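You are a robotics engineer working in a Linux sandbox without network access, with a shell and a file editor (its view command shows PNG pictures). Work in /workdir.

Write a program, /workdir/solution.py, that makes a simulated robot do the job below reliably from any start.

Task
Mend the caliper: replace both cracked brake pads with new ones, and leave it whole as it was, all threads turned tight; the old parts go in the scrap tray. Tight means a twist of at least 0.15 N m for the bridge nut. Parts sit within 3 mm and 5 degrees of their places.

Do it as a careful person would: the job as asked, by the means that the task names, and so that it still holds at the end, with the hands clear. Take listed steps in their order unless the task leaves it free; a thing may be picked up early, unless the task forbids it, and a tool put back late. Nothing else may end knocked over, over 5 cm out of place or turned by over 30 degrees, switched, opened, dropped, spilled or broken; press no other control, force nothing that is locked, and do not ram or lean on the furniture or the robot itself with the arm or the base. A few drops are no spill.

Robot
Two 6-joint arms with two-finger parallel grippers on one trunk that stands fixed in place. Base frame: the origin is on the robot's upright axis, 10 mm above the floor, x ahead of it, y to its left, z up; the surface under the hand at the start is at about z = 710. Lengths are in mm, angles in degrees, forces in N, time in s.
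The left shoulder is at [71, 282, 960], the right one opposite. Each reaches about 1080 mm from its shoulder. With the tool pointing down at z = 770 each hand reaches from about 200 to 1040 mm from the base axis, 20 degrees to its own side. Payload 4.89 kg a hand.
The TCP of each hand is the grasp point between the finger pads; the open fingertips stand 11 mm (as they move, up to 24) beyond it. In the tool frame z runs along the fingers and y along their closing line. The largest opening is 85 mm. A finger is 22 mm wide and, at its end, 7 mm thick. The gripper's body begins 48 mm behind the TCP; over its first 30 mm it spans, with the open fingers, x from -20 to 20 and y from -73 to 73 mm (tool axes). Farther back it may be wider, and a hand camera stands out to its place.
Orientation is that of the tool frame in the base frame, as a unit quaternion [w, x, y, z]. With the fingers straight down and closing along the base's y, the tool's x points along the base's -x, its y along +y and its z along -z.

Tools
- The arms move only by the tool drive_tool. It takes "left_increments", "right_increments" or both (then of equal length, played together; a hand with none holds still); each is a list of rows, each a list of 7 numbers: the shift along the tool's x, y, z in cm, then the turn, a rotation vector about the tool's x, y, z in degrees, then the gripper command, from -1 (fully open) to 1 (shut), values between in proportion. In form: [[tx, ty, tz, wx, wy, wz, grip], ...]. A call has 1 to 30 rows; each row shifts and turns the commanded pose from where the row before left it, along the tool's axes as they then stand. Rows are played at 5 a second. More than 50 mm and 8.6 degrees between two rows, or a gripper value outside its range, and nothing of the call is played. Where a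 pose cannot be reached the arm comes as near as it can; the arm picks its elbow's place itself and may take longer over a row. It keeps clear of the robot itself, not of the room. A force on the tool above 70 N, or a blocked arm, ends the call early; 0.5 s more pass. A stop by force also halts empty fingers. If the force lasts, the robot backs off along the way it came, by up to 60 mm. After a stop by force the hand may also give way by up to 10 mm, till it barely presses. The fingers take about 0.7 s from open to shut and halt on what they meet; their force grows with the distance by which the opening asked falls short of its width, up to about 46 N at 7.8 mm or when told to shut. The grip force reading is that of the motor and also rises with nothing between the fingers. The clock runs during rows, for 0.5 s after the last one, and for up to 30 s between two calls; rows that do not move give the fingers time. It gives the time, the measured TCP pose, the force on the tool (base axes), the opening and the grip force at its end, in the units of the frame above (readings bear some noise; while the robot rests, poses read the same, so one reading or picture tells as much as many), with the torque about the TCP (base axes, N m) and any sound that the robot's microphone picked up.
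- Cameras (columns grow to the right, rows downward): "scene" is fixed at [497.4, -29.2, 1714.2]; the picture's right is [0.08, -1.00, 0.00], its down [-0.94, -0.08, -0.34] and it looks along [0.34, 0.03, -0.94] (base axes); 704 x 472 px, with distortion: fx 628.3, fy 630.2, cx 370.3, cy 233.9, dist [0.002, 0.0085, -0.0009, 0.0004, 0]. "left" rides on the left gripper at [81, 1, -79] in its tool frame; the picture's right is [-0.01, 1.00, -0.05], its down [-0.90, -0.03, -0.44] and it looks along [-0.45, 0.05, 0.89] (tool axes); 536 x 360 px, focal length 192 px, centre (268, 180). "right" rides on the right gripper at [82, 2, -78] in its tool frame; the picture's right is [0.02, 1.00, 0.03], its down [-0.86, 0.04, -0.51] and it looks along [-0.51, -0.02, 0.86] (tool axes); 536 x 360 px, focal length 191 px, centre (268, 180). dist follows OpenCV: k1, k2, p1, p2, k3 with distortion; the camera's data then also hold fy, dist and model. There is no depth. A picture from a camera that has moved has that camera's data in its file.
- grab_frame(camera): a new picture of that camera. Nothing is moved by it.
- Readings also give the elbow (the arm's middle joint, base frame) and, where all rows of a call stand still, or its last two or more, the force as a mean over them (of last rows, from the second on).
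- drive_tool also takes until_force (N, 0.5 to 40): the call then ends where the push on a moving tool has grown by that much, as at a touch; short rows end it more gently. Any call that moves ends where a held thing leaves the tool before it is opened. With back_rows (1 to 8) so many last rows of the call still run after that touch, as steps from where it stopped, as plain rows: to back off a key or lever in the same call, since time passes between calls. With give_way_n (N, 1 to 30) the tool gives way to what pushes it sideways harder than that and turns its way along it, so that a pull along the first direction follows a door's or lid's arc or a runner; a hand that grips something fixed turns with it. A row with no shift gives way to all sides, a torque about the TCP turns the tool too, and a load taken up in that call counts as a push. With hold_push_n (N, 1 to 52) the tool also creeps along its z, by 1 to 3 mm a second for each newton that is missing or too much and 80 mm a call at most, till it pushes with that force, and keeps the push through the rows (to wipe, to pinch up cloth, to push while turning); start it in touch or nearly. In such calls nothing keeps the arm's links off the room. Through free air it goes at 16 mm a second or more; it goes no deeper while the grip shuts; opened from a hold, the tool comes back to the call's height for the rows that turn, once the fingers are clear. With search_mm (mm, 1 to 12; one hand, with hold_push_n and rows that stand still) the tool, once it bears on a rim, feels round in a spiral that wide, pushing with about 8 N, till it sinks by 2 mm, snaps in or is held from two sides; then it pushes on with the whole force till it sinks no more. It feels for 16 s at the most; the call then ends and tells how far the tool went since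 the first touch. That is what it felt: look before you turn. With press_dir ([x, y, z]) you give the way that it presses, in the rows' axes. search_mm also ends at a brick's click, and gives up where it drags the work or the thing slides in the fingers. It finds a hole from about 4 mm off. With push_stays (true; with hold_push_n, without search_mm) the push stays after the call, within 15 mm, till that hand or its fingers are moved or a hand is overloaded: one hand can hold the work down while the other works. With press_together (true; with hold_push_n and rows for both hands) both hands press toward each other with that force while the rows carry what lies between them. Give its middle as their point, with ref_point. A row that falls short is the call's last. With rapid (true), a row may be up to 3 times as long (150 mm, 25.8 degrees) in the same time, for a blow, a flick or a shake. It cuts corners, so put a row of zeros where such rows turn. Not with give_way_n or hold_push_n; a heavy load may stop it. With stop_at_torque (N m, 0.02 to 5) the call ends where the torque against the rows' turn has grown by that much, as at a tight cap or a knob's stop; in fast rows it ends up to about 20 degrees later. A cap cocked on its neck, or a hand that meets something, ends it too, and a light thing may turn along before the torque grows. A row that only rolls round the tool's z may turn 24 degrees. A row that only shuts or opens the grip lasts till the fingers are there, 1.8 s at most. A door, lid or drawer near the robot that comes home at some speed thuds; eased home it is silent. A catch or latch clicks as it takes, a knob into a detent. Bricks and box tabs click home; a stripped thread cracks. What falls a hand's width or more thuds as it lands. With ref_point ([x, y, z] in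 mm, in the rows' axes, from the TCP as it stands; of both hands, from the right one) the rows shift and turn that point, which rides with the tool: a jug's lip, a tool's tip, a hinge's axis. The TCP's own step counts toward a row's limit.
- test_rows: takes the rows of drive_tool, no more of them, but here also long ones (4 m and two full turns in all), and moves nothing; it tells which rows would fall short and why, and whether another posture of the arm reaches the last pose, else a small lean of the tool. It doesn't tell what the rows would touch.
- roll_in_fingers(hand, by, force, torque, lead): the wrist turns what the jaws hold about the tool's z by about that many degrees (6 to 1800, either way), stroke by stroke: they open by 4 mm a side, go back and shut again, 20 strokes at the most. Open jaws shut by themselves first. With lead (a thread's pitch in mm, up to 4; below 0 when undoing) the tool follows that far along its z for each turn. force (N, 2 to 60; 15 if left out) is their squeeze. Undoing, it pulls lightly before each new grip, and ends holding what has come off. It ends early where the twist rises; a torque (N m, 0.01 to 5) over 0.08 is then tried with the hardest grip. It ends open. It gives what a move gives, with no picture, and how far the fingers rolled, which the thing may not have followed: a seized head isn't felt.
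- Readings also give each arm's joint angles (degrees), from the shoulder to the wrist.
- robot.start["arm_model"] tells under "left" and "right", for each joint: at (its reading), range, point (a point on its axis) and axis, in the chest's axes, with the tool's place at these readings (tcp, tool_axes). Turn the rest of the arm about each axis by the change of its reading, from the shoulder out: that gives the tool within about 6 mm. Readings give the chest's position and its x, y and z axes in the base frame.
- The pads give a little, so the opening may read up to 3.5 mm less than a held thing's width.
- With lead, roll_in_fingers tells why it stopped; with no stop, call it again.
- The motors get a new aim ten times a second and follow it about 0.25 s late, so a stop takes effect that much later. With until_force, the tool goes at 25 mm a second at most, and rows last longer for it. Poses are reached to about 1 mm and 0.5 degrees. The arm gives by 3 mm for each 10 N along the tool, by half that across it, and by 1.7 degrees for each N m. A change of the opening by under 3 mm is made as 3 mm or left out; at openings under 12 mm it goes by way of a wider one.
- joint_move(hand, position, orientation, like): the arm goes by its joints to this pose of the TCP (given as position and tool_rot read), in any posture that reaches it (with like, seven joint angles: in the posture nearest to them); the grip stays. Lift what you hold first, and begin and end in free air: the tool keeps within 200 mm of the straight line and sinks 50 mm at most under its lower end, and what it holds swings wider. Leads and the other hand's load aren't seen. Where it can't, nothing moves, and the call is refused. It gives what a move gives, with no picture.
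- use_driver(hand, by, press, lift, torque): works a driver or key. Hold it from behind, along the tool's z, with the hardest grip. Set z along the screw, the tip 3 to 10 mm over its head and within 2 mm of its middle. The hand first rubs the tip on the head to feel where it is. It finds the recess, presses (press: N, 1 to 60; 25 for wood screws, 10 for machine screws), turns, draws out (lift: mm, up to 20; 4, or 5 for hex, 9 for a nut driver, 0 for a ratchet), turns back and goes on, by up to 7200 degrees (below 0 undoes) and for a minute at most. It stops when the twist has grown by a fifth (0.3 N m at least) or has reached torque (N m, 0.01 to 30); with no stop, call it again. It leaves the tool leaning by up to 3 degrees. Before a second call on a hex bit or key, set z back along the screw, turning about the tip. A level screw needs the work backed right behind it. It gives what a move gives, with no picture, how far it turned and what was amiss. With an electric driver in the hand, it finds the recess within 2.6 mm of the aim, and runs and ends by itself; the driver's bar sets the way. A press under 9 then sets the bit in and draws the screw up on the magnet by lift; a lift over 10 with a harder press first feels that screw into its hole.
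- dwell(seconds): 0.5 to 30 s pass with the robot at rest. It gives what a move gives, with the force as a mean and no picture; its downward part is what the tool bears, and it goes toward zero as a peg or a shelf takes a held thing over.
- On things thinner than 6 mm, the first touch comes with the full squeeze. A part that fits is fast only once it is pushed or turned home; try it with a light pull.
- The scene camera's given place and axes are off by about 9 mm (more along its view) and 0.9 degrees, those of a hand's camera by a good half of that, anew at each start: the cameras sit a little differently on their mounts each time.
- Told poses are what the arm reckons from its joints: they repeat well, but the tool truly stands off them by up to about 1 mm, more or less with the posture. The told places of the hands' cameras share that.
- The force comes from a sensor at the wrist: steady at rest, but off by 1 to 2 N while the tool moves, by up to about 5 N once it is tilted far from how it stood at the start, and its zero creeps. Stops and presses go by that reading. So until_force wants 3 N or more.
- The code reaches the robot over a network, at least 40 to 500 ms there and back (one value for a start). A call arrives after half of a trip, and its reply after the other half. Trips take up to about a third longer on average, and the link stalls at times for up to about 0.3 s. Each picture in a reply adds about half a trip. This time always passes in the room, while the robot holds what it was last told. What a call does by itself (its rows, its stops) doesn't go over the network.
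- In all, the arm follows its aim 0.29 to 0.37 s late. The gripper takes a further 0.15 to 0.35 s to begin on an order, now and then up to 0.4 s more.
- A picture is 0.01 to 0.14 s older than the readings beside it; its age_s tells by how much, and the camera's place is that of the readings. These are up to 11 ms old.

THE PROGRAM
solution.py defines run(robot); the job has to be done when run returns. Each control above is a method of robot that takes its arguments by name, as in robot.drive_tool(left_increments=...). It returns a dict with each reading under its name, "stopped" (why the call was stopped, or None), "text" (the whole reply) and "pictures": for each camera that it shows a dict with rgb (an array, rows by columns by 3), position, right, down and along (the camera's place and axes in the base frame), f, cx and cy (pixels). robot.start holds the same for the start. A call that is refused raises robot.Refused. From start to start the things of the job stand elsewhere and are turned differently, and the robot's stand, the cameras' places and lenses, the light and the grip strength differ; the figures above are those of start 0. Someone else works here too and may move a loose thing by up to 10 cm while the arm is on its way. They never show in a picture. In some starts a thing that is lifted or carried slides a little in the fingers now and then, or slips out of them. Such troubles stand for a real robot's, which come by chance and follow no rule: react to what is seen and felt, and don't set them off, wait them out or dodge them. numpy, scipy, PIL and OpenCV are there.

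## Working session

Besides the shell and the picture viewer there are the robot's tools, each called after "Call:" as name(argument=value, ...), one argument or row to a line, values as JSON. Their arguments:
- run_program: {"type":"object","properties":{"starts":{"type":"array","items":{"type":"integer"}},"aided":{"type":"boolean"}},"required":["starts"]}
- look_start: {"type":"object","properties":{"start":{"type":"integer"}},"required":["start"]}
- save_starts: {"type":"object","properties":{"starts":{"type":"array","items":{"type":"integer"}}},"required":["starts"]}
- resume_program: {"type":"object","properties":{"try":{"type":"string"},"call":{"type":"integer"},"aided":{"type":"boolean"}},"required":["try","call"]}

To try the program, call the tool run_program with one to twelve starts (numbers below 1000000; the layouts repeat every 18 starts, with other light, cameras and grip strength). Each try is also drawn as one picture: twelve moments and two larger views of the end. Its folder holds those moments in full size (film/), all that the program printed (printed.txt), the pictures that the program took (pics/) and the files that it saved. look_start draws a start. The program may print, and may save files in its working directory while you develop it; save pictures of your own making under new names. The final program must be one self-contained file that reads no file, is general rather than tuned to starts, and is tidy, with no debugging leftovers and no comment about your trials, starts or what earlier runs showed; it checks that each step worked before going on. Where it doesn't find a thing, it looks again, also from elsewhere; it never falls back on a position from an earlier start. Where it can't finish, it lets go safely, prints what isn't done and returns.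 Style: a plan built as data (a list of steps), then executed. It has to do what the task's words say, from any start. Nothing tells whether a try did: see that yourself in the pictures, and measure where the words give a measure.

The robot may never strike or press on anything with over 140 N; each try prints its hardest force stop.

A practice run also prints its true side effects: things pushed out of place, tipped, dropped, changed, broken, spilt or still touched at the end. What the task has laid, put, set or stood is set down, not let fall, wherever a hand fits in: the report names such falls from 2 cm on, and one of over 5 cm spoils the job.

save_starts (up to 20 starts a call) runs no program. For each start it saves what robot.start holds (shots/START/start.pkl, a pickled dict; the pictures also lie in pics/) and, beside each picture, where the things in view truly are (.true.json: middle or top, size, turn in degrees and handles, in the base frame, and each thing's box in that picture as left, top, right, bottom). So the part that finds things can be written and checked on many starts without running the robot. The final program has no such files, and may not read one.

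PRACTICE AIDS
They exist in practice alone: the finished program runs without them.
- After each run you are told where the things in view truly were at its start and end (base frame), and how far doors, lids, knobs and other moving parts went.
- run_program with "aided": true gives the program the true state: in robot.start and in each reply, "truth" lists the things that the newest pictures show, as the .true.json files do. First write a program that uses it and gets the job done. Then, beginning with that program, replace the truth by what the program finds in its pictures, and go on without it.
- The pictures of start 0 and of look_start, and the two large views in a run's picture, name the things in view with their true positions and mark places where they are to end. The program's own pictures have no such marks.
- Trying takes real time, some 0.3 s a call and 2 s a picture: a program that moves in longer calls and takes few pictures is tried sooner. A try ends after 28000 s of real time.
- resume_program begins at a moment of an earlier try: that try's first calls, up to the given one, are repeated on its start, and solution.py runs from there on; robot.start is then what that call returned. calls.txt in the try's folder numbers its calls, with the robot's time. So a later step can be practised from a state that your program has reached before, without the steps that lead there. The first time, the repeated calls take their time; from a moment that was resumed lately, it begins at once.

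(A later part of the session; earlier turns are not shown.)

```bash
cd /workdir && grep -n -i "cling\|step\|spring" runs/046_start229/log.txt | cut -c1-200 | head -40; ls runs/046_start229 | head -30
```

```text
159:  cling [0.83, 0.84, 0.47]
169:>> take off the spring [#172 t421]
172:  m22 track spring v[174] NO [0.56]  err [152.2   4.5  70.4] yaw 0.4 tilt 0.0/0 BAD 0.0s
173:  m23 track spring v[174] NO [0.65]  err [152.2   4.5  70.4] yaw 0.4 tilt 0.0/0 BAD 0.1s
174:  m24 search spring v[174] NO [0.13]  err [152.2   4.5  70.4] yaw 0.4 tilt 0.0/0 BAD 0.0s
179:  m26 hunt spring v[176, 178, 180] NO [0.59, 0.52] [ -2.3  -1.4  16.4 117.6   0.1  -0.1] err [145.1   5.6  78. ] yaw 0.4 tilt 117.6/0 BAD 13.6s
181:  m28 hunt spring v[176, 178, 180] NO [0.59, 0.44] [-53.2 115.8 -42.6 128.9   6.6  -1.2] err [253.1  75.   18. ] yaw 4.8 tilt 129.0/0 BAD 13.5s
191:  m29 hunt spring v[192, 194, 196] NO [0.62, 0.39] [  98.3  426.   -14.5  -38.3  -34.9 -115.8] err [592.6 -23.6  54.3] yaw 53.1 tilt 42.8/0 BAD 13.7s
192:  m30 hunt spring v[192, 194, 196] NO [0.65, 0.34] [  72.6  430.3  -37.5  -53.8 -156.    68.5] err [584.4   4.   22.7] yaw -32.7 tilt 134.9/0 BAD 13.3s
198:  m32 hunt spring v[199, 201, 203] NO [0.64, 0.36] [ 0.9  2.2  7.4  0.  -0.5  0.1] err [154.5   4.   77.8] yaw 0.5 tilt 0.5/0 BAD 13.8s
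200:  m34 hunt spring v[199, 201, 203] NO [0.64, 0.36] [ 0.9  2.2  7.4  0.  -0.5  0.1] err [154.5   4.   77.8] yaw 0.5 tilt 0.5/0 BAD 13.6s
201:>>   the spring is not found [#203 t568]
210:  m36 hunt spring v[209, 211, 213] NO [0.6, 0.5] [ -1.1  -1.7  16.7 117.9   0.2  -0.3] err [145.1   4.4  78.2] yaw 0.4 tilt 117.9/0 BAD 13.1s
212:  m38 hunt spring v[209, 211, 213] NO [0.67, 0.34] [ 0.7  0.3  7.7 -0.  -0.5 -0. ] err [152.6   3.9  78.1] yaw 0.4 tilt 0.5/0 BAD 13.2s
222:  m39 hunt spring v[225, 227, 229] NO [0.54, 0.36] [131.7 350.6   3.3 -30.6 -93.1  22.3] err [518.9 -62.3  67. ] yaw -82.0 tilt 97.2/0 BAD 13.6s
223:  m40 hunt spring v[225, 227, 229] NO [0.5, 0.47] [140.8 390.6 -45.7 -79.3 -70.8  63.2] err [560.  -64.7  17.8] yaw 85.6 tilt 98.5/0 BAD 13.7s
229:  m42 hunt spring v[232, 234, 236] NO [0.69, 0.31] [ 0.8  1.7  6.9  0.  -0.5  0.2] err [154.    4.1  77.3] yaw 0.6 tilt 0.5/0 BAD 14.1s
231:  m44 hunt spring v[232, 234, 236] NO [0.69, 0.31] [ 0.8  1.6  6.8  0.  -0.5  0.2] err [153.9   4.   77.2] yaw 0.6 tilt 0.5/0 BAD 14.3s
232:>>   the spring is not found [#236 t745]
241:  m46 hunt spring v[242, 244, 246] NO [0.62, 0.49] [ -1.1  -1.5  16.4 117.8   0.1  -0.2] err [145.2   4.5  78. ] yaw 0.4 tilt 117.8/0 BAD 13.4s
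243:  m48 hunt spring v[242, 244, 246] NO [0.66, 0.34] [ 1.   0.2  7.4 -0.  -0.5 -0. ] err [152.6   3.6  77.8] yaw 0.4 tilt 0.5/0 BAD 13.4s
253:  m49 hunt spring v[258, 260, 262] NO [0.65, 0.41] [ 129.4  361.4   14.3  135.   -10.6 -118. ] err [529.3 -58.2  77.8] yaw -35.3 tilt 97.9/0 BAD 13.0s
254:  m50 hunt spring v[258, 260, 262] NO [0.44, 0.46] [ 129.9  356.     9.   129.9  -21.4 -113.8] err [524.2 -59.5  72.6] yaw -64.7 tilt 98.1/0 BAD 13.1s
260:  m52 hunt spring v[265, 267, 269] NO [0.68, 0.32] [ 0.9  1.6  6.3 -0.  -0.  -0.1] err [153.9   3.9  76.7] yaw 0.3 tilt 0.0/0 BAD 13.9s
262:  m54 hunt spring v[265, 267, 269] NO [0.61, 0.52] [ -1.6  -2.3  15.8 120.6  -0.   -0.1] err [144.5   4.8  77.2] yaw 0.3 tilt 120.6/0 BAD 14.0s
263:>>   the spring is not found [#269 t923]
272:  m56 hunt spring v[275, 277, 279] NO [0.63, 0.47] [  2.6  -1.4  16.4 117.7  -0.2   0.1] err [145.9   0.8  78. ] yaw 0.3 tilt 117.7/0 BAD 13.4s
274:  m58 hunt spring v[275, 277, 279] NO [0.62, 0.48] [ -1.1  -1.5  16.4 117.8   0.1  -0.1] err [145.3   4.5  78. ] yaw 0.4 tilt 117.8/0 BAD 13.4s
284:  m59 hunt spring v[291, 293, 295] NO [0.52, 0.39] [ 128.1  351.7    3.   124.1  -40.6 -106.2] err [520.1 -58.5  66.3] yaw -78.2 tilt 101.0/0 BAD 13.2s
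285:  m60 hunt spring v[291, 293, 295] NO [0.53, 0.4] [130.7 374.2  12.  -12.3 -97.3   4. ] err [542.2 -57.4  75.5] yaw -55.6 tilt 98.0/0 BAD 13.3s
291:  m62 hunt spring v[298, 300, 302] NO [0.68, 0.32] [ 0.9  1.9  7.   0.  -0.5  0.2] err [154.2   4.   77.4] yaw 0.6 tilt 0.5/0 BAD 13.3s
293:  m64 hunt spring v[298, 300, 302] NO [0.63, 0.51] [ -1.9  -2.3  15.9 120.5   0.1  -0.1] err [144.5   5.2  77.2] yaw 0.4 tilt 120.5/0 BAD 14.0s
294:>>   the spring is not found [#302 t1100]
303:  m66 hunt spring v[308, 310, 312] NO [0.6, 0.49] [  0.8  -1.6  16.5 117.7   0.   -0.1] err [145.5   2.6  78.2] yaw 0.4 tilt 117.7/0 BAD 13.9s
305:  m68 hunt spring v[308, 310, 312] NO [0.57, 0.52] [ -1.6  -1.6  16.5 117.7   0.   -0.1] err [145.1   5.   78.1] yaw 0.4 tilt 117.7/0 BAD 13.9s
315:  m69 hunt spring v[324, 326, 328] NO [0.49, 0.43] [  74.8  355.4  -49.4 -137.9  -11.4    4.2] err [518.8  -9.9  10.5] yaw 9.8 tilt 138.3/0 BAD 13.6s
316:  m70 hunt spring v[324, 326, 328] NO [0.61, 0.35] [ 85.6 365.3 -44.5  99.1   1.2  13.6] err [521.  -22.2  19. ] yaw 9.0 tilt 98.8/0 BAD 13.5s
322:  m72 hunt spring v[331, 333, 335] NO [0.68, 0.32] [ 1.   1.4  6.3 -0.  -0.  -0.1] err [153.8   3.7  76.7] yaw 0.3 tilt 0.0/0 BAD 13.7s
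324:  m74 hunt spring v[331, 333, 335] NO [0.68, 0.32] [ 1.   1.4  6.3 -0.  -0.  -0.1] err [153.8   3.7  76.7] yaw 0.3 tilt 0.0/0 BAD 13.8s
325:>>   the spring is not found [#335 t1278]
calls.txt
film
film.png
log.txt
m1.pkl
m10.pkl
m11.pkl
m12.pkl
m13.pkl
m14.pkl
m15.pkl
m16.pkl
m17.pkl
m18.pkl
m19.pkl
m2.pkl
m20.pkl
m21.pkl
m22.pkl
m23.pkl
m24.pkl
m26.pkl
m28.pkl
m29.pkl
m3.pkl
m30.pkl
m32.pkl
m34.pkl
m36.pkl
m38.pkl
```

```bash
cd /workdir && sed -n 283,385p src/60_job.py
```

```text
            if best or not anyhow or self.bench.in_seat(part):
                break
        return best

    # Taking and putting

    def take(self, part, goals, anyhow=False):
        """Shuts a hand on the part so that it can go to one of the goals."""
        for _ in range(4):
            grip = self.best_grip(part, part.body.pose, goals, anyhow)
            if not grip:
                raise Trouble(f"the {part.name} is out of reach")
            hand, grasp = grip
            self.use(hand)
            hand.opening = grasp.opening
            expected, self.aim = part.body.pose, part.body.pose @ grasp.tool
            first = self.look_at(part.body.middle, self.aim)
            self.find(part, first)
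            change = between(expected, part.body.pose)
            if length(change[:3]) > 10 or length(change[3:]) > 35 or hand is not self.hand:
                continue
            hand.opening = grasp.opening
            out = way_out(part.body.pose @ grasp.tool)
            self.travel(frame(32 * out) @ part.body.pose @ grasp.tool)
            if self.bench.track(part, [first, hand.look()]):
                break
            self.seek(part)
        else:
            raise Trouble(f"the {part.name} is not seen from close by")
        hand.move(frame(22 * out) @ part.body.pose @ grasp.tool)
        if hand.feel(-22 * out, 5) < 20.5:
            raise Trouble(f"the fingers meet something beside the {part.name}")
        if abs(hand.grip(grasp.width - part.kind.squeeze) - grasp.width) > 3:
            raise Trouble(f"the fingers have not caught the {part.name}")
        self.held, self.grasp, self.first_grasp = part, grasp, grasp

    def holding(self):
        """Whether the part is still in the hand; its place is noted as the hand's."""
        if self.held:
            self.held.body = self.held.body.at(self.hand.pose @ inverse(self.grasp.tool))
            if self.hand.read("width") < self.grasp.width - 3.5:
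                self.held = None
        return self.held is not None

    def check_hold(self, part):
        if not self.holding():
            raise Trouble(f"the {part.name} slipped from the fingers")

    def pull(self, part, height):
        """Raises the held part straight up."""
        got = self.hand.feel(height * UP, 30, 4)
        self.check_hold(part)
        if got < height - 3:
            self.hand.feel(-(got + 1) * UP, 5)
            self.let_go()
            raise Trouble(f"the {part.name} is stuck")

    def part_from_spring(self, bridge):
        """Raises the bridge on its studs. If the spring is seen to come along, it is rubbed off on them."""
        hand, spring = self.hand, self.bench.things["spring"]
        self.pull(bridge, self.PEEK)
        clinging = spring.body.at(raised(spring.body.pose, self.PEEK))
        others = self.bench.around(spring, clinging)
        for x, y in [(2.2, 0), (0, 2.2), (-2.2, 0), (0, -2.2)] * 5:
            if Fit(clinging, [hand.look()], (0.5, 0.5, 0.3), others, (2, 1.5, 1.5)).score < Bench.FAIR_MATCH:
                return
            hand.drive([(*shift, 0, 0, 0) for shift in (8 * UP, (x, y, 0), -4 * UP, -4 * UP, (-x, -y, 0), 0 * UP)])
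            self.check_hold(bridge)
        hand.feel(-(self.PEEK + 2) * UP, 4)
        self.let_go()
        raise Trouble("the spring clings to the bridge")

    def lift(self, part):
        if self.bench.in_seat(part) and part.kind.shape is NUT:
            self.unscrew(part)
        elif self.bench.in_seat(part) and part.kind.shape is BRIDGE:
            self.part_from_spring(part)
        self.pull(part, max(0, *self.rises(self.hand.pose)) + 5)
        part.support = None

    def check_grasp(self, view):
        """Measures how the part sits in the fingers."""
        part, tool, bench = self.held, self.hand.pose, self.bench
        self.grasp = self.first_grasp
        self.check_hold(part)
        pivot = tool @ frame((tip_reach(self.grasp.width) - part.kind.depth) * UP)
        slides = [frame((x, 0, z), (0, turn, 0))
                  for z in np.arange(0, part.kind.depth, 4) for turn in (0, -7, 7, -14, 14) for x in (0, -4, 4)]
        guesses = [part.body.at(pivot @ slide @ inverse(pivot) @ part.body.pose) for slide in slides]
        score = bench.match(part, guesses[:1], [view], (0.5, 0.5, 0.5, 0.5, 1.5, 1), pivot=pivot)
        slid = score < bench.SURE_MATCH and bench.match(part, guesses, [view], (3, 0.7, 3, 1, 6, 1.5), pivot=pivot,
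                                                        least=max(score + 0.06, bench.GOOD_MATCH))
        self.grasp = replace(self.grasp, tool=inverse(part.body.pose) @ tool)
        if slid:
            self.first_grasp = self.grasp

    def let_go(self):
        self.holding()
        self.hand.grip(self.grasp.opening)
        self.held = None

    def lower(self, part, height):
        """Lowers the held part, edging away from what it rubs on; returns how far short of that height it rests."""
```

```bash
cd /workdir && sed -n 148,178p runs/046_start229/log.txt | cut -c1-220; echo; grep -h "cling" runs/04[4-6]_start*/log.txt runs/03[0-9]_start*/log.txt | sort | uniq -c | sort -k3 | awk '{$1="";print}' | tr '\n' ';' | cut -c1-5000
```

```text
  m16 track caliper v[151] ok [0.98] [0.2 0.3 0.2 0.  0.  0. ] err [-1.  -1.6  0.2] yaw 0.4 tilt 0.0/0 0.1s
  m17 track bridge v[151] ok [0.92] [ 0.1  0.  -0.5  0.   0.  -0. ] err [-0.9 -1.7 -0.7] yaw 0.4 tilt 0.0/0 0.0s
  #152 t388 l n8 d[61.7  6.3  8.8] wz-0 g25  p [712.9, 145.6, 855.1] F [-0.8, -1.3, 1.2] Mz -0.02 w 24.9 0.0 
  m18 track bridge v[151, 153] ok [0.91] [-0.3 -0.1  0.1  0.   0.  -0. ] err [-1.1 -1.4 -0.6] yaw 0.4 tilt 0.0/0 0.1s
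  #154 t390 l n4 d[-0.3  0.4 10.4] wz0 g25  p [713.5, 145.1, 844.5] F [-1.7, -0.9, 0.4] Mz 0.01 w 24.9 0.8 
  #155 t393 l n11 d[ 0. -0. 22.] wz0 g25 {'until_force': 5} p [713.5, 145.5, 822.3] F [-0.8, -0.4, 1.0] Mz -0.03 w 24.9 0.1 
  #156 t396 l n3 d[0. 0. 0.] wz0 g0  p [713.5, 145.5, 822.1] F [-0.8, -0.5, 1.0] Mz -0.01 w 14.1 92.6 
  #157 t398 l n5 d[ -0.   0. -17.] wz0 g0 {'until_force': 30} p [714.0, 145.0, 839.6] F [-0.2, -0.9, -1.6] Mz -0.04 w 14.1 92.1 
  #158 t399 l n1 d[ 0.  -0.   0.5] wz0 g0  p [713.9, 145.0, 839.5] F [-0.4, -0.8, -1.8] Mz -0.03 w 14.1 93.4 
  #160 t401 l n6 d[0. 0. 0.] wz0 g0  p [714.0, 145.5, 839.2] F [-0.9, -0.7, -2.1] Mz -0.05 w 14.1 92.7 
  #162 t404 l n6 d[0. 0. 0.] wz0 g0  p [714.3, 145.6, 839.0] F [0.0, -1.5, -1.8] Mz -0.02 w 14.1 92.7 
  cling [0.83, 0.84, 0.47]
  #164 t406 l n4 d[ -0.    0.  -15.5] wz0 g0 {'until_force': 30} p [713.6, 145.3, 854.8] F [-0.3, -1.3, -1.9] Mz -0.04 w 14.1 93.0 
  #165 t411 l n19 d[  18.8 -152.8   91.1] wz-0 g0  p [559.7, 139.1, 763.4] F [0.5, -0.7, -1.3] Mz -0.02 w 14.1 92.5 
  m19 check_grasp bridge v[166] ok [0.98] [-0.4 -0.1  0.5  0.1  0.1  0.1] err [-1.3 -0.4 -0.5] yaw -0.3 tilt 0.2/0 0.0s
  #167 t414 l n3 d[0.3 0.4 7.4] wz0 g0  p [560.5, 139.5, 755.8] F [-0.8, -0.5, -0.9] Mz -0.01 w 14.1 92.6 
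  #168 t415 l n6 d[ 0.  0. 11.] wz0 g0 {'until_force': 4} p [560.7, 139.4, 752.0] F [-1.0, -0.7, -1.0] Mz -0.03 w 14.1 92.5 stopped in row 5 (left hand): the force on the tool changed by as much as was asked; the command
  #169 t417 l n2 d[0. 0. 0.] wz0 g0  p [560.8, 139.4, 752.2] F [-1.0, -0.7, -1.0] Mz -0.03 w 14.1 92.6 
  #170 t419 l n3 d[0. 0. 0.] wz0 g25  p [560.4, 139.9, 752.0] F [-1.4, -0.4, 0.8] Mz -0.03 w 25.3 0.0 
  #171 t421 l n5 d[ -0.   0. -35.] wz0 g25  p [559.9, 139.7, 786.8] F [-1.2, -1.1, -0.4] Mz -0.04 w 24.9 0.1 
  m20 track bridge v[172] ok [0.96] [-0.4  0.1  0.3  0.  -0.  -0.1] err [-1.  -0.5  0.3] yaw 0.3 tilt 0.0/0 0.0s
>> take off the spring [#172 t421]
  #173 t427 l n14 d[-81.3 146.  -76.8] wz-0 g53  p [717.4, 82.3, 863.0] F [-1.2, -0.3, 1.1] Mz -0.03 w 52.8 0.0 
  m21 track caliper v[174] ok [0.97] [-0.1  0.2 -0.1  0.   0.  -0. ] err [-0.8 -1.5  0.1] yaw 0.4 tilt 0.0/0 0.1s
  m22 track spring v[174] NO [0.56]  err [152.2   4.5  70.4] yaw 0.4 tilt 0.0/0 BAD 0.0s
  m23 track spring v[174] NO [0.65]  err [152.2   4.5  70.4] yaw 0.4 tilt 0.0/0 BAD 0.1s
  m24 search spring v[174] NO [0.13]  err [152.2   4.5  70.4] yaw 0.4 tilt 0.0/0 BAD 0.0s
  #175 t432 l n13 d[ 68.3 -18.9 -33.3] wz51 g85  p [714.2, 156.0, 896.9] F [-0.6, -1.0, 0.3] Mz -0.03 w 84.7 0.1 
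  #177 t438 l n22 d[ -9.6 -11.6   0.4] wz-120 g85  p [703.7, 141.3, 896.5] F [-0.4, -0.3, 0.6] Mz -0.04 w 84.7 0.0 
  #179 t444 l n22 d[ -9.7 -12.1  -0. ] wz-120 g85  p [722.8, 139.4, 896.6] F [-0.8, -0.5, -0.2] Mz -0.05 w 84.7 0.0 
  m26 track caliper v[176, 178, 180] ok [0.92] [-0.1 -0.3  0.   0.   0.  -0. ] err [-1.1 -1.5  0.1] yaw 0.4 tilt 0.0/0 0.3s

 cling [0.15]; cling [0.16]; cling [0.18]; cling [0.21]; cling [0.23]; cling [0.25]; cling [0.31]; cling [0.32]; cling [0.33]; cling [0.35]; cling [0.36]; cling [0.37]; cling [0.38]; cling [0.41]; cling [0.42]; cling [0.43]; cling [0.44]; cling [0.45]; cling [0.48]; cling [0.49]; cling [0.51]; cling [0.53]; cling [0.56]; cling [0.5]; cling [0.6]; cling [0.83, 0.84, 0.47]; cling [0.96, 0.25]; cling [0.96, 0.96, 1.0, 1.0, 0.99, 0.96, 0.98, 0.99, 0.51]; cling [0.96, 0.97, 0.4]; cling [0.96, 0.97, 0.97, 0.97, 0.97, 0.96, 0.4]; cling [0.97, 0.96, 0.96, 0.99, 0.96, 0.91, 0.32]; cling [0.97, 0.98, 0.27]; cling [0.99, 0.97, 0.21];
```

```bash
cd /workdir && cat dev/rp.py | head -60; ls runs/046_start229/pics | sed -n 1,200p | tr '\n' ' ' | cut -c1-1500
```

```text
exec(open('/workdir/dev/base.py').read())
def V(d,i):
    r=pickle.load(open(f'{d}/v{i}.pkl','rb')); v=View(r['picture'],r['pose'],[Body(gripper_shape(round(r['w'])),r['tool'])],r['palette']); v.id=i; v.tool=r['tool']; return v
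def B(b): return b and Body(globals()[b[0]],b[1],b[2])
def rundir(x): return glob.glob(f'/workdir/runs/{x.replace("/","_start")}')[0]
def REC(d,k):
    r=pickle.load(open(f'{d}/m{k}.pkl','rb')); b=Bench()
    for n,x in r['things'].items():
        if n in b.things: b.things[n].body=B(x)
    b.height=b.caliper.body.pose[2,3]; return r,b,b.things[r['name']],[V(d,i) for i in r['views']]
if __name__=='__main__' and sys.argv[0].endswith('rp.py'):
    # rp.py cols size 016/28:m5 016/28:v34 016/28:f5(full frame)
    ims=[]
    for a in sys.argv[3:]:
        x,ks=a.split(':'); d=rundir(x)
        for k in ks.split(','):
            if k[0]=='v': im=[draw(V(d,k[1:]),[],size=int(sys.argv[2]))]
            else: r,b,th,vs=REC(d,k[1:]); body=B(r['result'] if r['ok'] else r['guesses'][0]); im=[draw(v,[body],b.around(th,body),k=4,crop=k[0]=='m',size=int(sys.argv[2])) for v in vs]
            for i in im: cv2.putText(i,x+':'+k,(3,14),0,.5,(0,255,255))
            ims+=im
    sheet(ims,int(sys.argv[1]),'/workdir/dev/a.png')
000_left.json 000_left.png 000_right.json 000_right.png 000_scene.json 000_scene.png 001_left.json 001_left.png 002_right.json 002_right.png 006_right.json 006_right.png 008_right.json 008_right.png 011_right.json 011_right.png 014_right.json 014_right.png 016_right.json 016_right.png 019_right.json 019_right.png 021_right.json 021_right.png 031_left.json 031_left.png 034_left.json 034_left.png 037_left.json 037_left.png 040_left.json 040_left.png 042_left.json 042_left.png 045_left.json 045_left.png 047_left.json 047_left.png 056_left.json 056_left.png 058_left.json 058_left.png 117_left.json 117_left.png 123_left.json 123_left.png 126_left.json 126_left.png 128_left.json 128_left.png 176_left.json 176_left.png 182_left.json 182_left.png 184_left.json 184_left.png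 187_left.json 187_left.png 193_left.json 193_left.png 195_left.json 195_left.png 197_left.json 197_left.png 201_left.json 201_left.png 207_left.json 207_left.png 209_left.json 209_left.png 211_left.json 211_left.png 214_left.json 214_left.png 216_left.json 216_left.png 219_left.json 219_left.png 221_left.json 221_left.png 224_right.json 224_right.png 226_right.json 226_right.png 230_left.json 230_left.png 232_left.json 232_left.png 234_left.json 234_left.png 238_left.json 238_left.png 240_left.json 240_left.png 242_left.json 242_left.png 249_left.json 249_left.png 251_left.json 251_left.png 253_left.json 253_left.png 256_left.json 256_left.png 258_left.json 258_left.png 261_right.json 261_right.png 263_right.json 2
```

```bash
cd /workdir && cat src/10_geom.py src/20_shapes.py
```

```text
import copy
import functools
import itertools
from dataclasses import dataclass, replace

import cv2
import numpy as np
from scipy import ndimage
from scipy.spatial import ConvexHull
from scipy.spatial.transform import Rotation

# --------------------------------------------------------------------------------------
# Geometry. Poses are 4x4 matrices, lengths are in mm and angles in degrees.
# --------------------------------------------------------------------------------------

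UP = np.array([0.0, 0.0, 1.0])
SIGNS = (-1, 1)


def frame(shift=(0, 0, 0), turn=(0, 0, 0)):
    pose = np.eye(4)
    pose[:3, :3] = cv2.Rodrigues(np.radians(np.asarray(turn, float)))[0]
    pose[:3, 3] = shift
    return pose


def upright(x, y, z, yaw):
    return frame((x, y, z), (0, 0, yaw))


def raised(pose, height):
    return frame(height * UP) @ pose


def inverse(pose):
    return np.linalg.inv(pose)


def apply(pose, points):
    return np.asarray(points, float) @ pose[:3, :3].T + pose[:3, 3]


def twist(pose):
    """Shift and rotation vector of a pose: the reverse of frame()."""
    return np.r_[pose[:3, 3], Rotation.from_matrix(pose[:3, :3]).as_rotvec(degrees=True)]


def between(a, b):
    """Twist that leads from pose a to pose b, in the axes of a."""
    return twist(inverse(a) @ b)


def nudged(pose, step):
    return pose @ frame(step[:3], step[3:6])


def length(vector):
    return np.linalg.norm(vector, axis=-1)


def symmetries(period):
    return [upright(0, 0, 0, yaw) for yaw in range(0, 360, period)]


def yaw_of(pose):
    return np.degrees(np.arctan2(pose[1, 0], pose[0, 0]))


def tilt_of(pose):
    return np.degrees(np.arccos(np.clip(pose[2, 2], -1, 1)))


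def wrapped(angle, period=360):
    return (angle + period / 2) % period - period / 2


def box(xs, ys, zs):
    return list(itertools.product(xs, ys, zs))


def slab(half_profile, *ys):
    """Corners of an x-z profile, mirrored in x, at each of the given y."""
    return [(s * x, y, z) for x, z in half_profile for s in SIGNS for y in ys]


def ring(x, y, z, radius, sides=12):
    angles = np.arange(sides) * 2 * np.pi / sides
    return [(x + radius * np.cos(a), y + radius * np.sin(a), z) for a in angles]


def post(x, y, radius, low, high, sides=12):
    return ring(x, y, low, radius, sides) + ring(x, y, high, radius, sides)


def loop(corners):
    return list(zip(corners, corners[1:] + corners[:1]))


def rectangle(x, y, z):
    return [(x, y, z), (-x, y, z), (-x, -y, z), (x, -y, z)]


class Shape:
    """A union of convex solids, each given as (material, corners).

    Pictures are matched against the outline of the `solids`, where two materials meet, and
    against the `lines`. The `screens` only hide what lies behind them.
    """

    def __init__(self, solids=(), lines=(), screens=()):
        self.materials, self.corners, planes, edges = [], [], [], list(lines)
        for number, (material, corners) in enumerate([*solids, *screens]):
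            hull = ConvexHull(corners)
            self.materials.append(material)
            self.corners.append(hull.points[hull.vertices])
            planes.append(np.unique(hull.equations.round(6), axis=0))
            if number < len(solids):
                for face, side in np.ndindex(hull.neighbors.shape):
                    other = hull.neighbors[face, side]
                    if face < other and hull.equations[face, :3] @ hull.equations[other, :3] < 0.9999:
                        edges.append(hull.points[np.delete(hull.simplices[face], side)])
        self.planes = np.vstack(planes)
        self.first_plane = np.cumsum([0] + [len(p) for p in planes[:-1]])
        self.edges = np.array(edges, float).reshape(-1, 2, 3)
        self.line_count = len(lines)
        self.points = np.vstack(self.corners)
        self.middle = (self.points.min(0) + self.points.max(0)) / 2
        self.wire = np.vstack([self.points] + [np.linspace(a, b, int(length(b - a) / 5))
                                               for a, b in self.edges])

    def cast(self, origin, rays):
        """Where each ray enters each solid, in ray lengths; inf where it misses."""
        slope = rays @ self.planes[:, :3].T + 1e-12
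        cross = -(self.planes[:, :3] @ origin + self.planes[:, 3]) / slope
        enter = np.maximum.reduceat(np.where(slope < 0, cross, 0), self.first_plane, axis=1)
        leave = np.minimum.reduceat(np.where(slope > 0, cross, np.inf), self.first_plane, axis=1)
        return np.where(enter < leave, enter, np.inf)

    def distance(self, points):
        """A lower bound of each point's distance from the shape; negative inside."""
        heights = points @ self.planes[:, :3].T + self.planes[:, 3]
        return np.maximum.reduceat(heights, self.first_plane, axis=1).min(1)


class Body:
    """A shape at a pose, scaled by `size` (one factor, or one for each axis)."""

    def __init__(self, shape, pose, size=1.0):
        self.shape, self.pose, self.size = shape, pose, np.ones(3) * size

    def at(self, pose):
        return Body(self.shape, pose, self.size)

    def world(self, points):
        return apply(self.pose, np.asarray(points, float) * self.size)

    def local(self, points):
        return apply(inverse(self.pose), points) / self.size

    def turned(self, turn):
        return self.at(frame(self.middle, turn) @ frame(-self.middle) @ self.pose)

    def settled(self):
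        """This body turned onto the face of its hull that is nearest to level."""
        normals = ConvexHull(self.points).equations[:, :3]
        axis = np.cross(normals[normals[:, 2].argmin()], -UP)
        return self.turned(axis / (length(axis) + 1e-12) * np.degrees(np.arcsin(length(axis))))

    def distance(self, points):
        return self.shape.distance(self.local(points)) * self.size[0]

    def resting_on(self, height):
        return self.at(raised(self.pose, height - self.points[:, 2].min()))

    @property
    def points(self):
        return self.world(self.shape.points)

    @property
    def wire(self):
        return self.world(self.shape.wire)

    @property
    def middle(self):
        return self.world(self.shape.middle)


# --------------------------------------------------------------------------------------
# Shapes at their nominal size: x runs along a thing and z up from its foot.
# --------------------------------------------------------------------------------------

STUD_X, STUD_TOP = 68.0, 98.0
PITCH, THREAD_LENGTH = 1.25, 6.6
TRAY_FLOOR, TRAY_WALL_X, RACK_FLOOR = 4.0, 94.5, 6.5


def caliper_shape(housing_only=False):
    solids = []
    screens = [("plate", box((-115, 115), (-84.7, 84.7), (0, 6.8))),
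               ("housing", box((-48, 48), (-30, 30), (7, 17.8))), ("disc", box((-48, 48), (-10.5, 10.5), (7, 66)))]
    for s in SIGNS:
        solids.append(("housing", slab([(88.3, 72.3), (96.3, 37), (88, 7)], s * 30)
                       + slab([(58, 63.8), (71.3, 45.5), (58, 20)], s * 57.9)))
        end = [(48, 69.5), (88.3, 69.5), (96.3, 37), (88, 7), (48, 7)]
        solids.append(("housing", [(s * x, y, z) for x, z in end for y in (-30.1, 30.1)]))
        piston = post(s * 24.1, 42.3, 19.5, 50, 69.7, 20)
        solids += [("housing", [(x, side * y, z) for x, z, y in piston]) for side in SIGNS]
        screens += [("stud", post(s * STUD_X, 0, 3.9, 69, STUD_TOP, 8)),
                    ("fitting", post(62, s * 46, 7, 66, 86, 6)),
                    ("fitting", post(s * 78, -45, 16, 0, 30, 6))]
    lines = loop(rectangle(115, 84.7, 6.8)) + [box([s * 48], (-27, 27), [69.5]) for s in SIGNS]
    return Shape(solids, [] if housing_only else lines, screens)


def stud_holes(z, radius):
    return [edge for s in SIGNS for edge in loop(ring(s * STUD_X, 0, z, radius))]


def open_box(material, x, y, height, floor, inner_y, ribs):
    walls = [box((-x, x), (s * inner_y, s * y), (0, height)) for s in SIGNS]
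    walls += [box(span, (-y, y), (0, height)) for span in ribs]
    return [(material, corners) for corners in walls + [box((-x, x), (-y, y), (0, floor))]]


CALIPER = caliper_shape()
HOUSING = caliper_shape(housing_only=True)
NUT = Shape([("nut", post(0, 0, 7.65, 0, 11, 6))],
            [edge for z in (0, 11) for edge in loop(ring(0, 0, z, 7.65, 6)) + loop(ring(0, 0, z, 4.15))]
            + [*zip(ring(0, 0, 0, 7.65, 6), ring(0, 0, 11, 7.65, 6))])
BRIDGE = Shape([("bridge", box((-81.9, 81.9), (-10.8, 10.8), (0, 12))),
                ("bridge", slab([(50, 12), (34, 28)], -7.15, 7.15))],
               stud_holes(0, 4.85) + stud_holes(12, 4.85) + [box((-34, 34), [s * 7.15], [28]) for s in SIGNS])
SPRING = Shape([("spring", box((-80, 80), (-10.8, 10.8), (0.3, 1.3))),
                ("spring", box((-42, 42), (-21, 21), (0, 1)))]
               + [("spring", box((-42, 42), (s * 20, s * 21), (0, 12))) for s in SIGNS],
               stud_holes(0.3, 5.05) + stud_holes(1.3, 5.05))
PAD = Shape([("backplate", slab([(42.5, 0), (45, 3.1), (45, 47.1), (42.5, 50.2)], -2.5, 2.5)),
             ("backplate", slab([(13.8, 50.2), (11.8, 70.5), (7.8, 74.3)], -2.5, 2.5)),
             ("lining", box((-40.2, 40.2), (-12.4, -2.5), (0, 49.6)) + box((-36.8, 36.8), [-14.6], (3.6, 45.7)))],
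            [box([s * x], ys, [z]) for s in SIGNS
             for x, ys, z in ((45, (-2.5, 2.5), 47.1), (13.8, (-2.5, 2.5), 50.2), (40.2, (-12.4, -2.5), 49.6))])
RACK = Shape(open_box("wood", 115, 22, 24.3, RACK_FLOOR, 10, [(-115, -103), (-9, 9), (103, 115)]))
TRAY = Shape(open_box("tray", 97, 74, 35, TRAY_FLOOR, 71.5, [(-97, -TRAY_WALL_X), (TRAY_WALL_X, 97)]),
             loop(rectangle(97, 74, 35)))
OPEN_FINGERS = Shape([("gripper", box((-9.1, 9.1), (s * 42.1, s * 50.1), [9.9])
                       + box((-14, 14), (s * 43.2, s * 47.4), [-26])) for s in SIGNS], (),
                     [("gripper", box((-9, 9), (s * 45, s * 60), (-40, -6))) for s in SIGNS]
                     + [("gripper", box((-20, 20), (-70, 70), (-40, -24)))])

WRIST = Shape([("arm", [(x, y, z) for x, z, y in post(0, 0, 55, -55, 55) + post(-100, 0, 55, -55, 55)]),
               ("arm", [(x, y, z) for x, z, y in post(-100, 0, 55, 55, 190)])])


def tip_reach(opening):
    """How far the fingertips stand beyond the TCP; they swing on a parallel linkage."""
    return np.sqrt(57 ** 2 - (opening / 2 - 6) ** 2) - 32.8


@functools.lru_cache(maxsize=None)
def gripper_shape(opening, with_camera=False):
    """The gripper in tool axes."""
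    gap, tip = opening / 2, tip_reach(opening)
    pieces = [box((-38, 38), (-40, 40), (-90, -62)) + box((-22, 22), (-30, 30), [-47])]
    for s in SIGNS:
        pieces.append(box((-11.5, 11.5), (s * (gap - 0.3), s * (gap + 8)), [tip])
                      + box((-12, 12), (s * (gap - 0.3), s * (gap + 15)), [tip - 40]))
        pieces.append(box((-15, 15), (s * gap, s * (gap + 27)), [tip - 36])
                      + box((-21, 21), (s * 5, s * (48 + opening / 3)), [-75]))
    if with_camera:
        pieces += [box((30, 110), (-24, 24), (-120, -62)), box((-20, 20), (-68, 68), (-90, -52)),
                   post(0, 0, 60, -290, -140)]
    return Shape([("gripper", corners) for corners in pieces])
```

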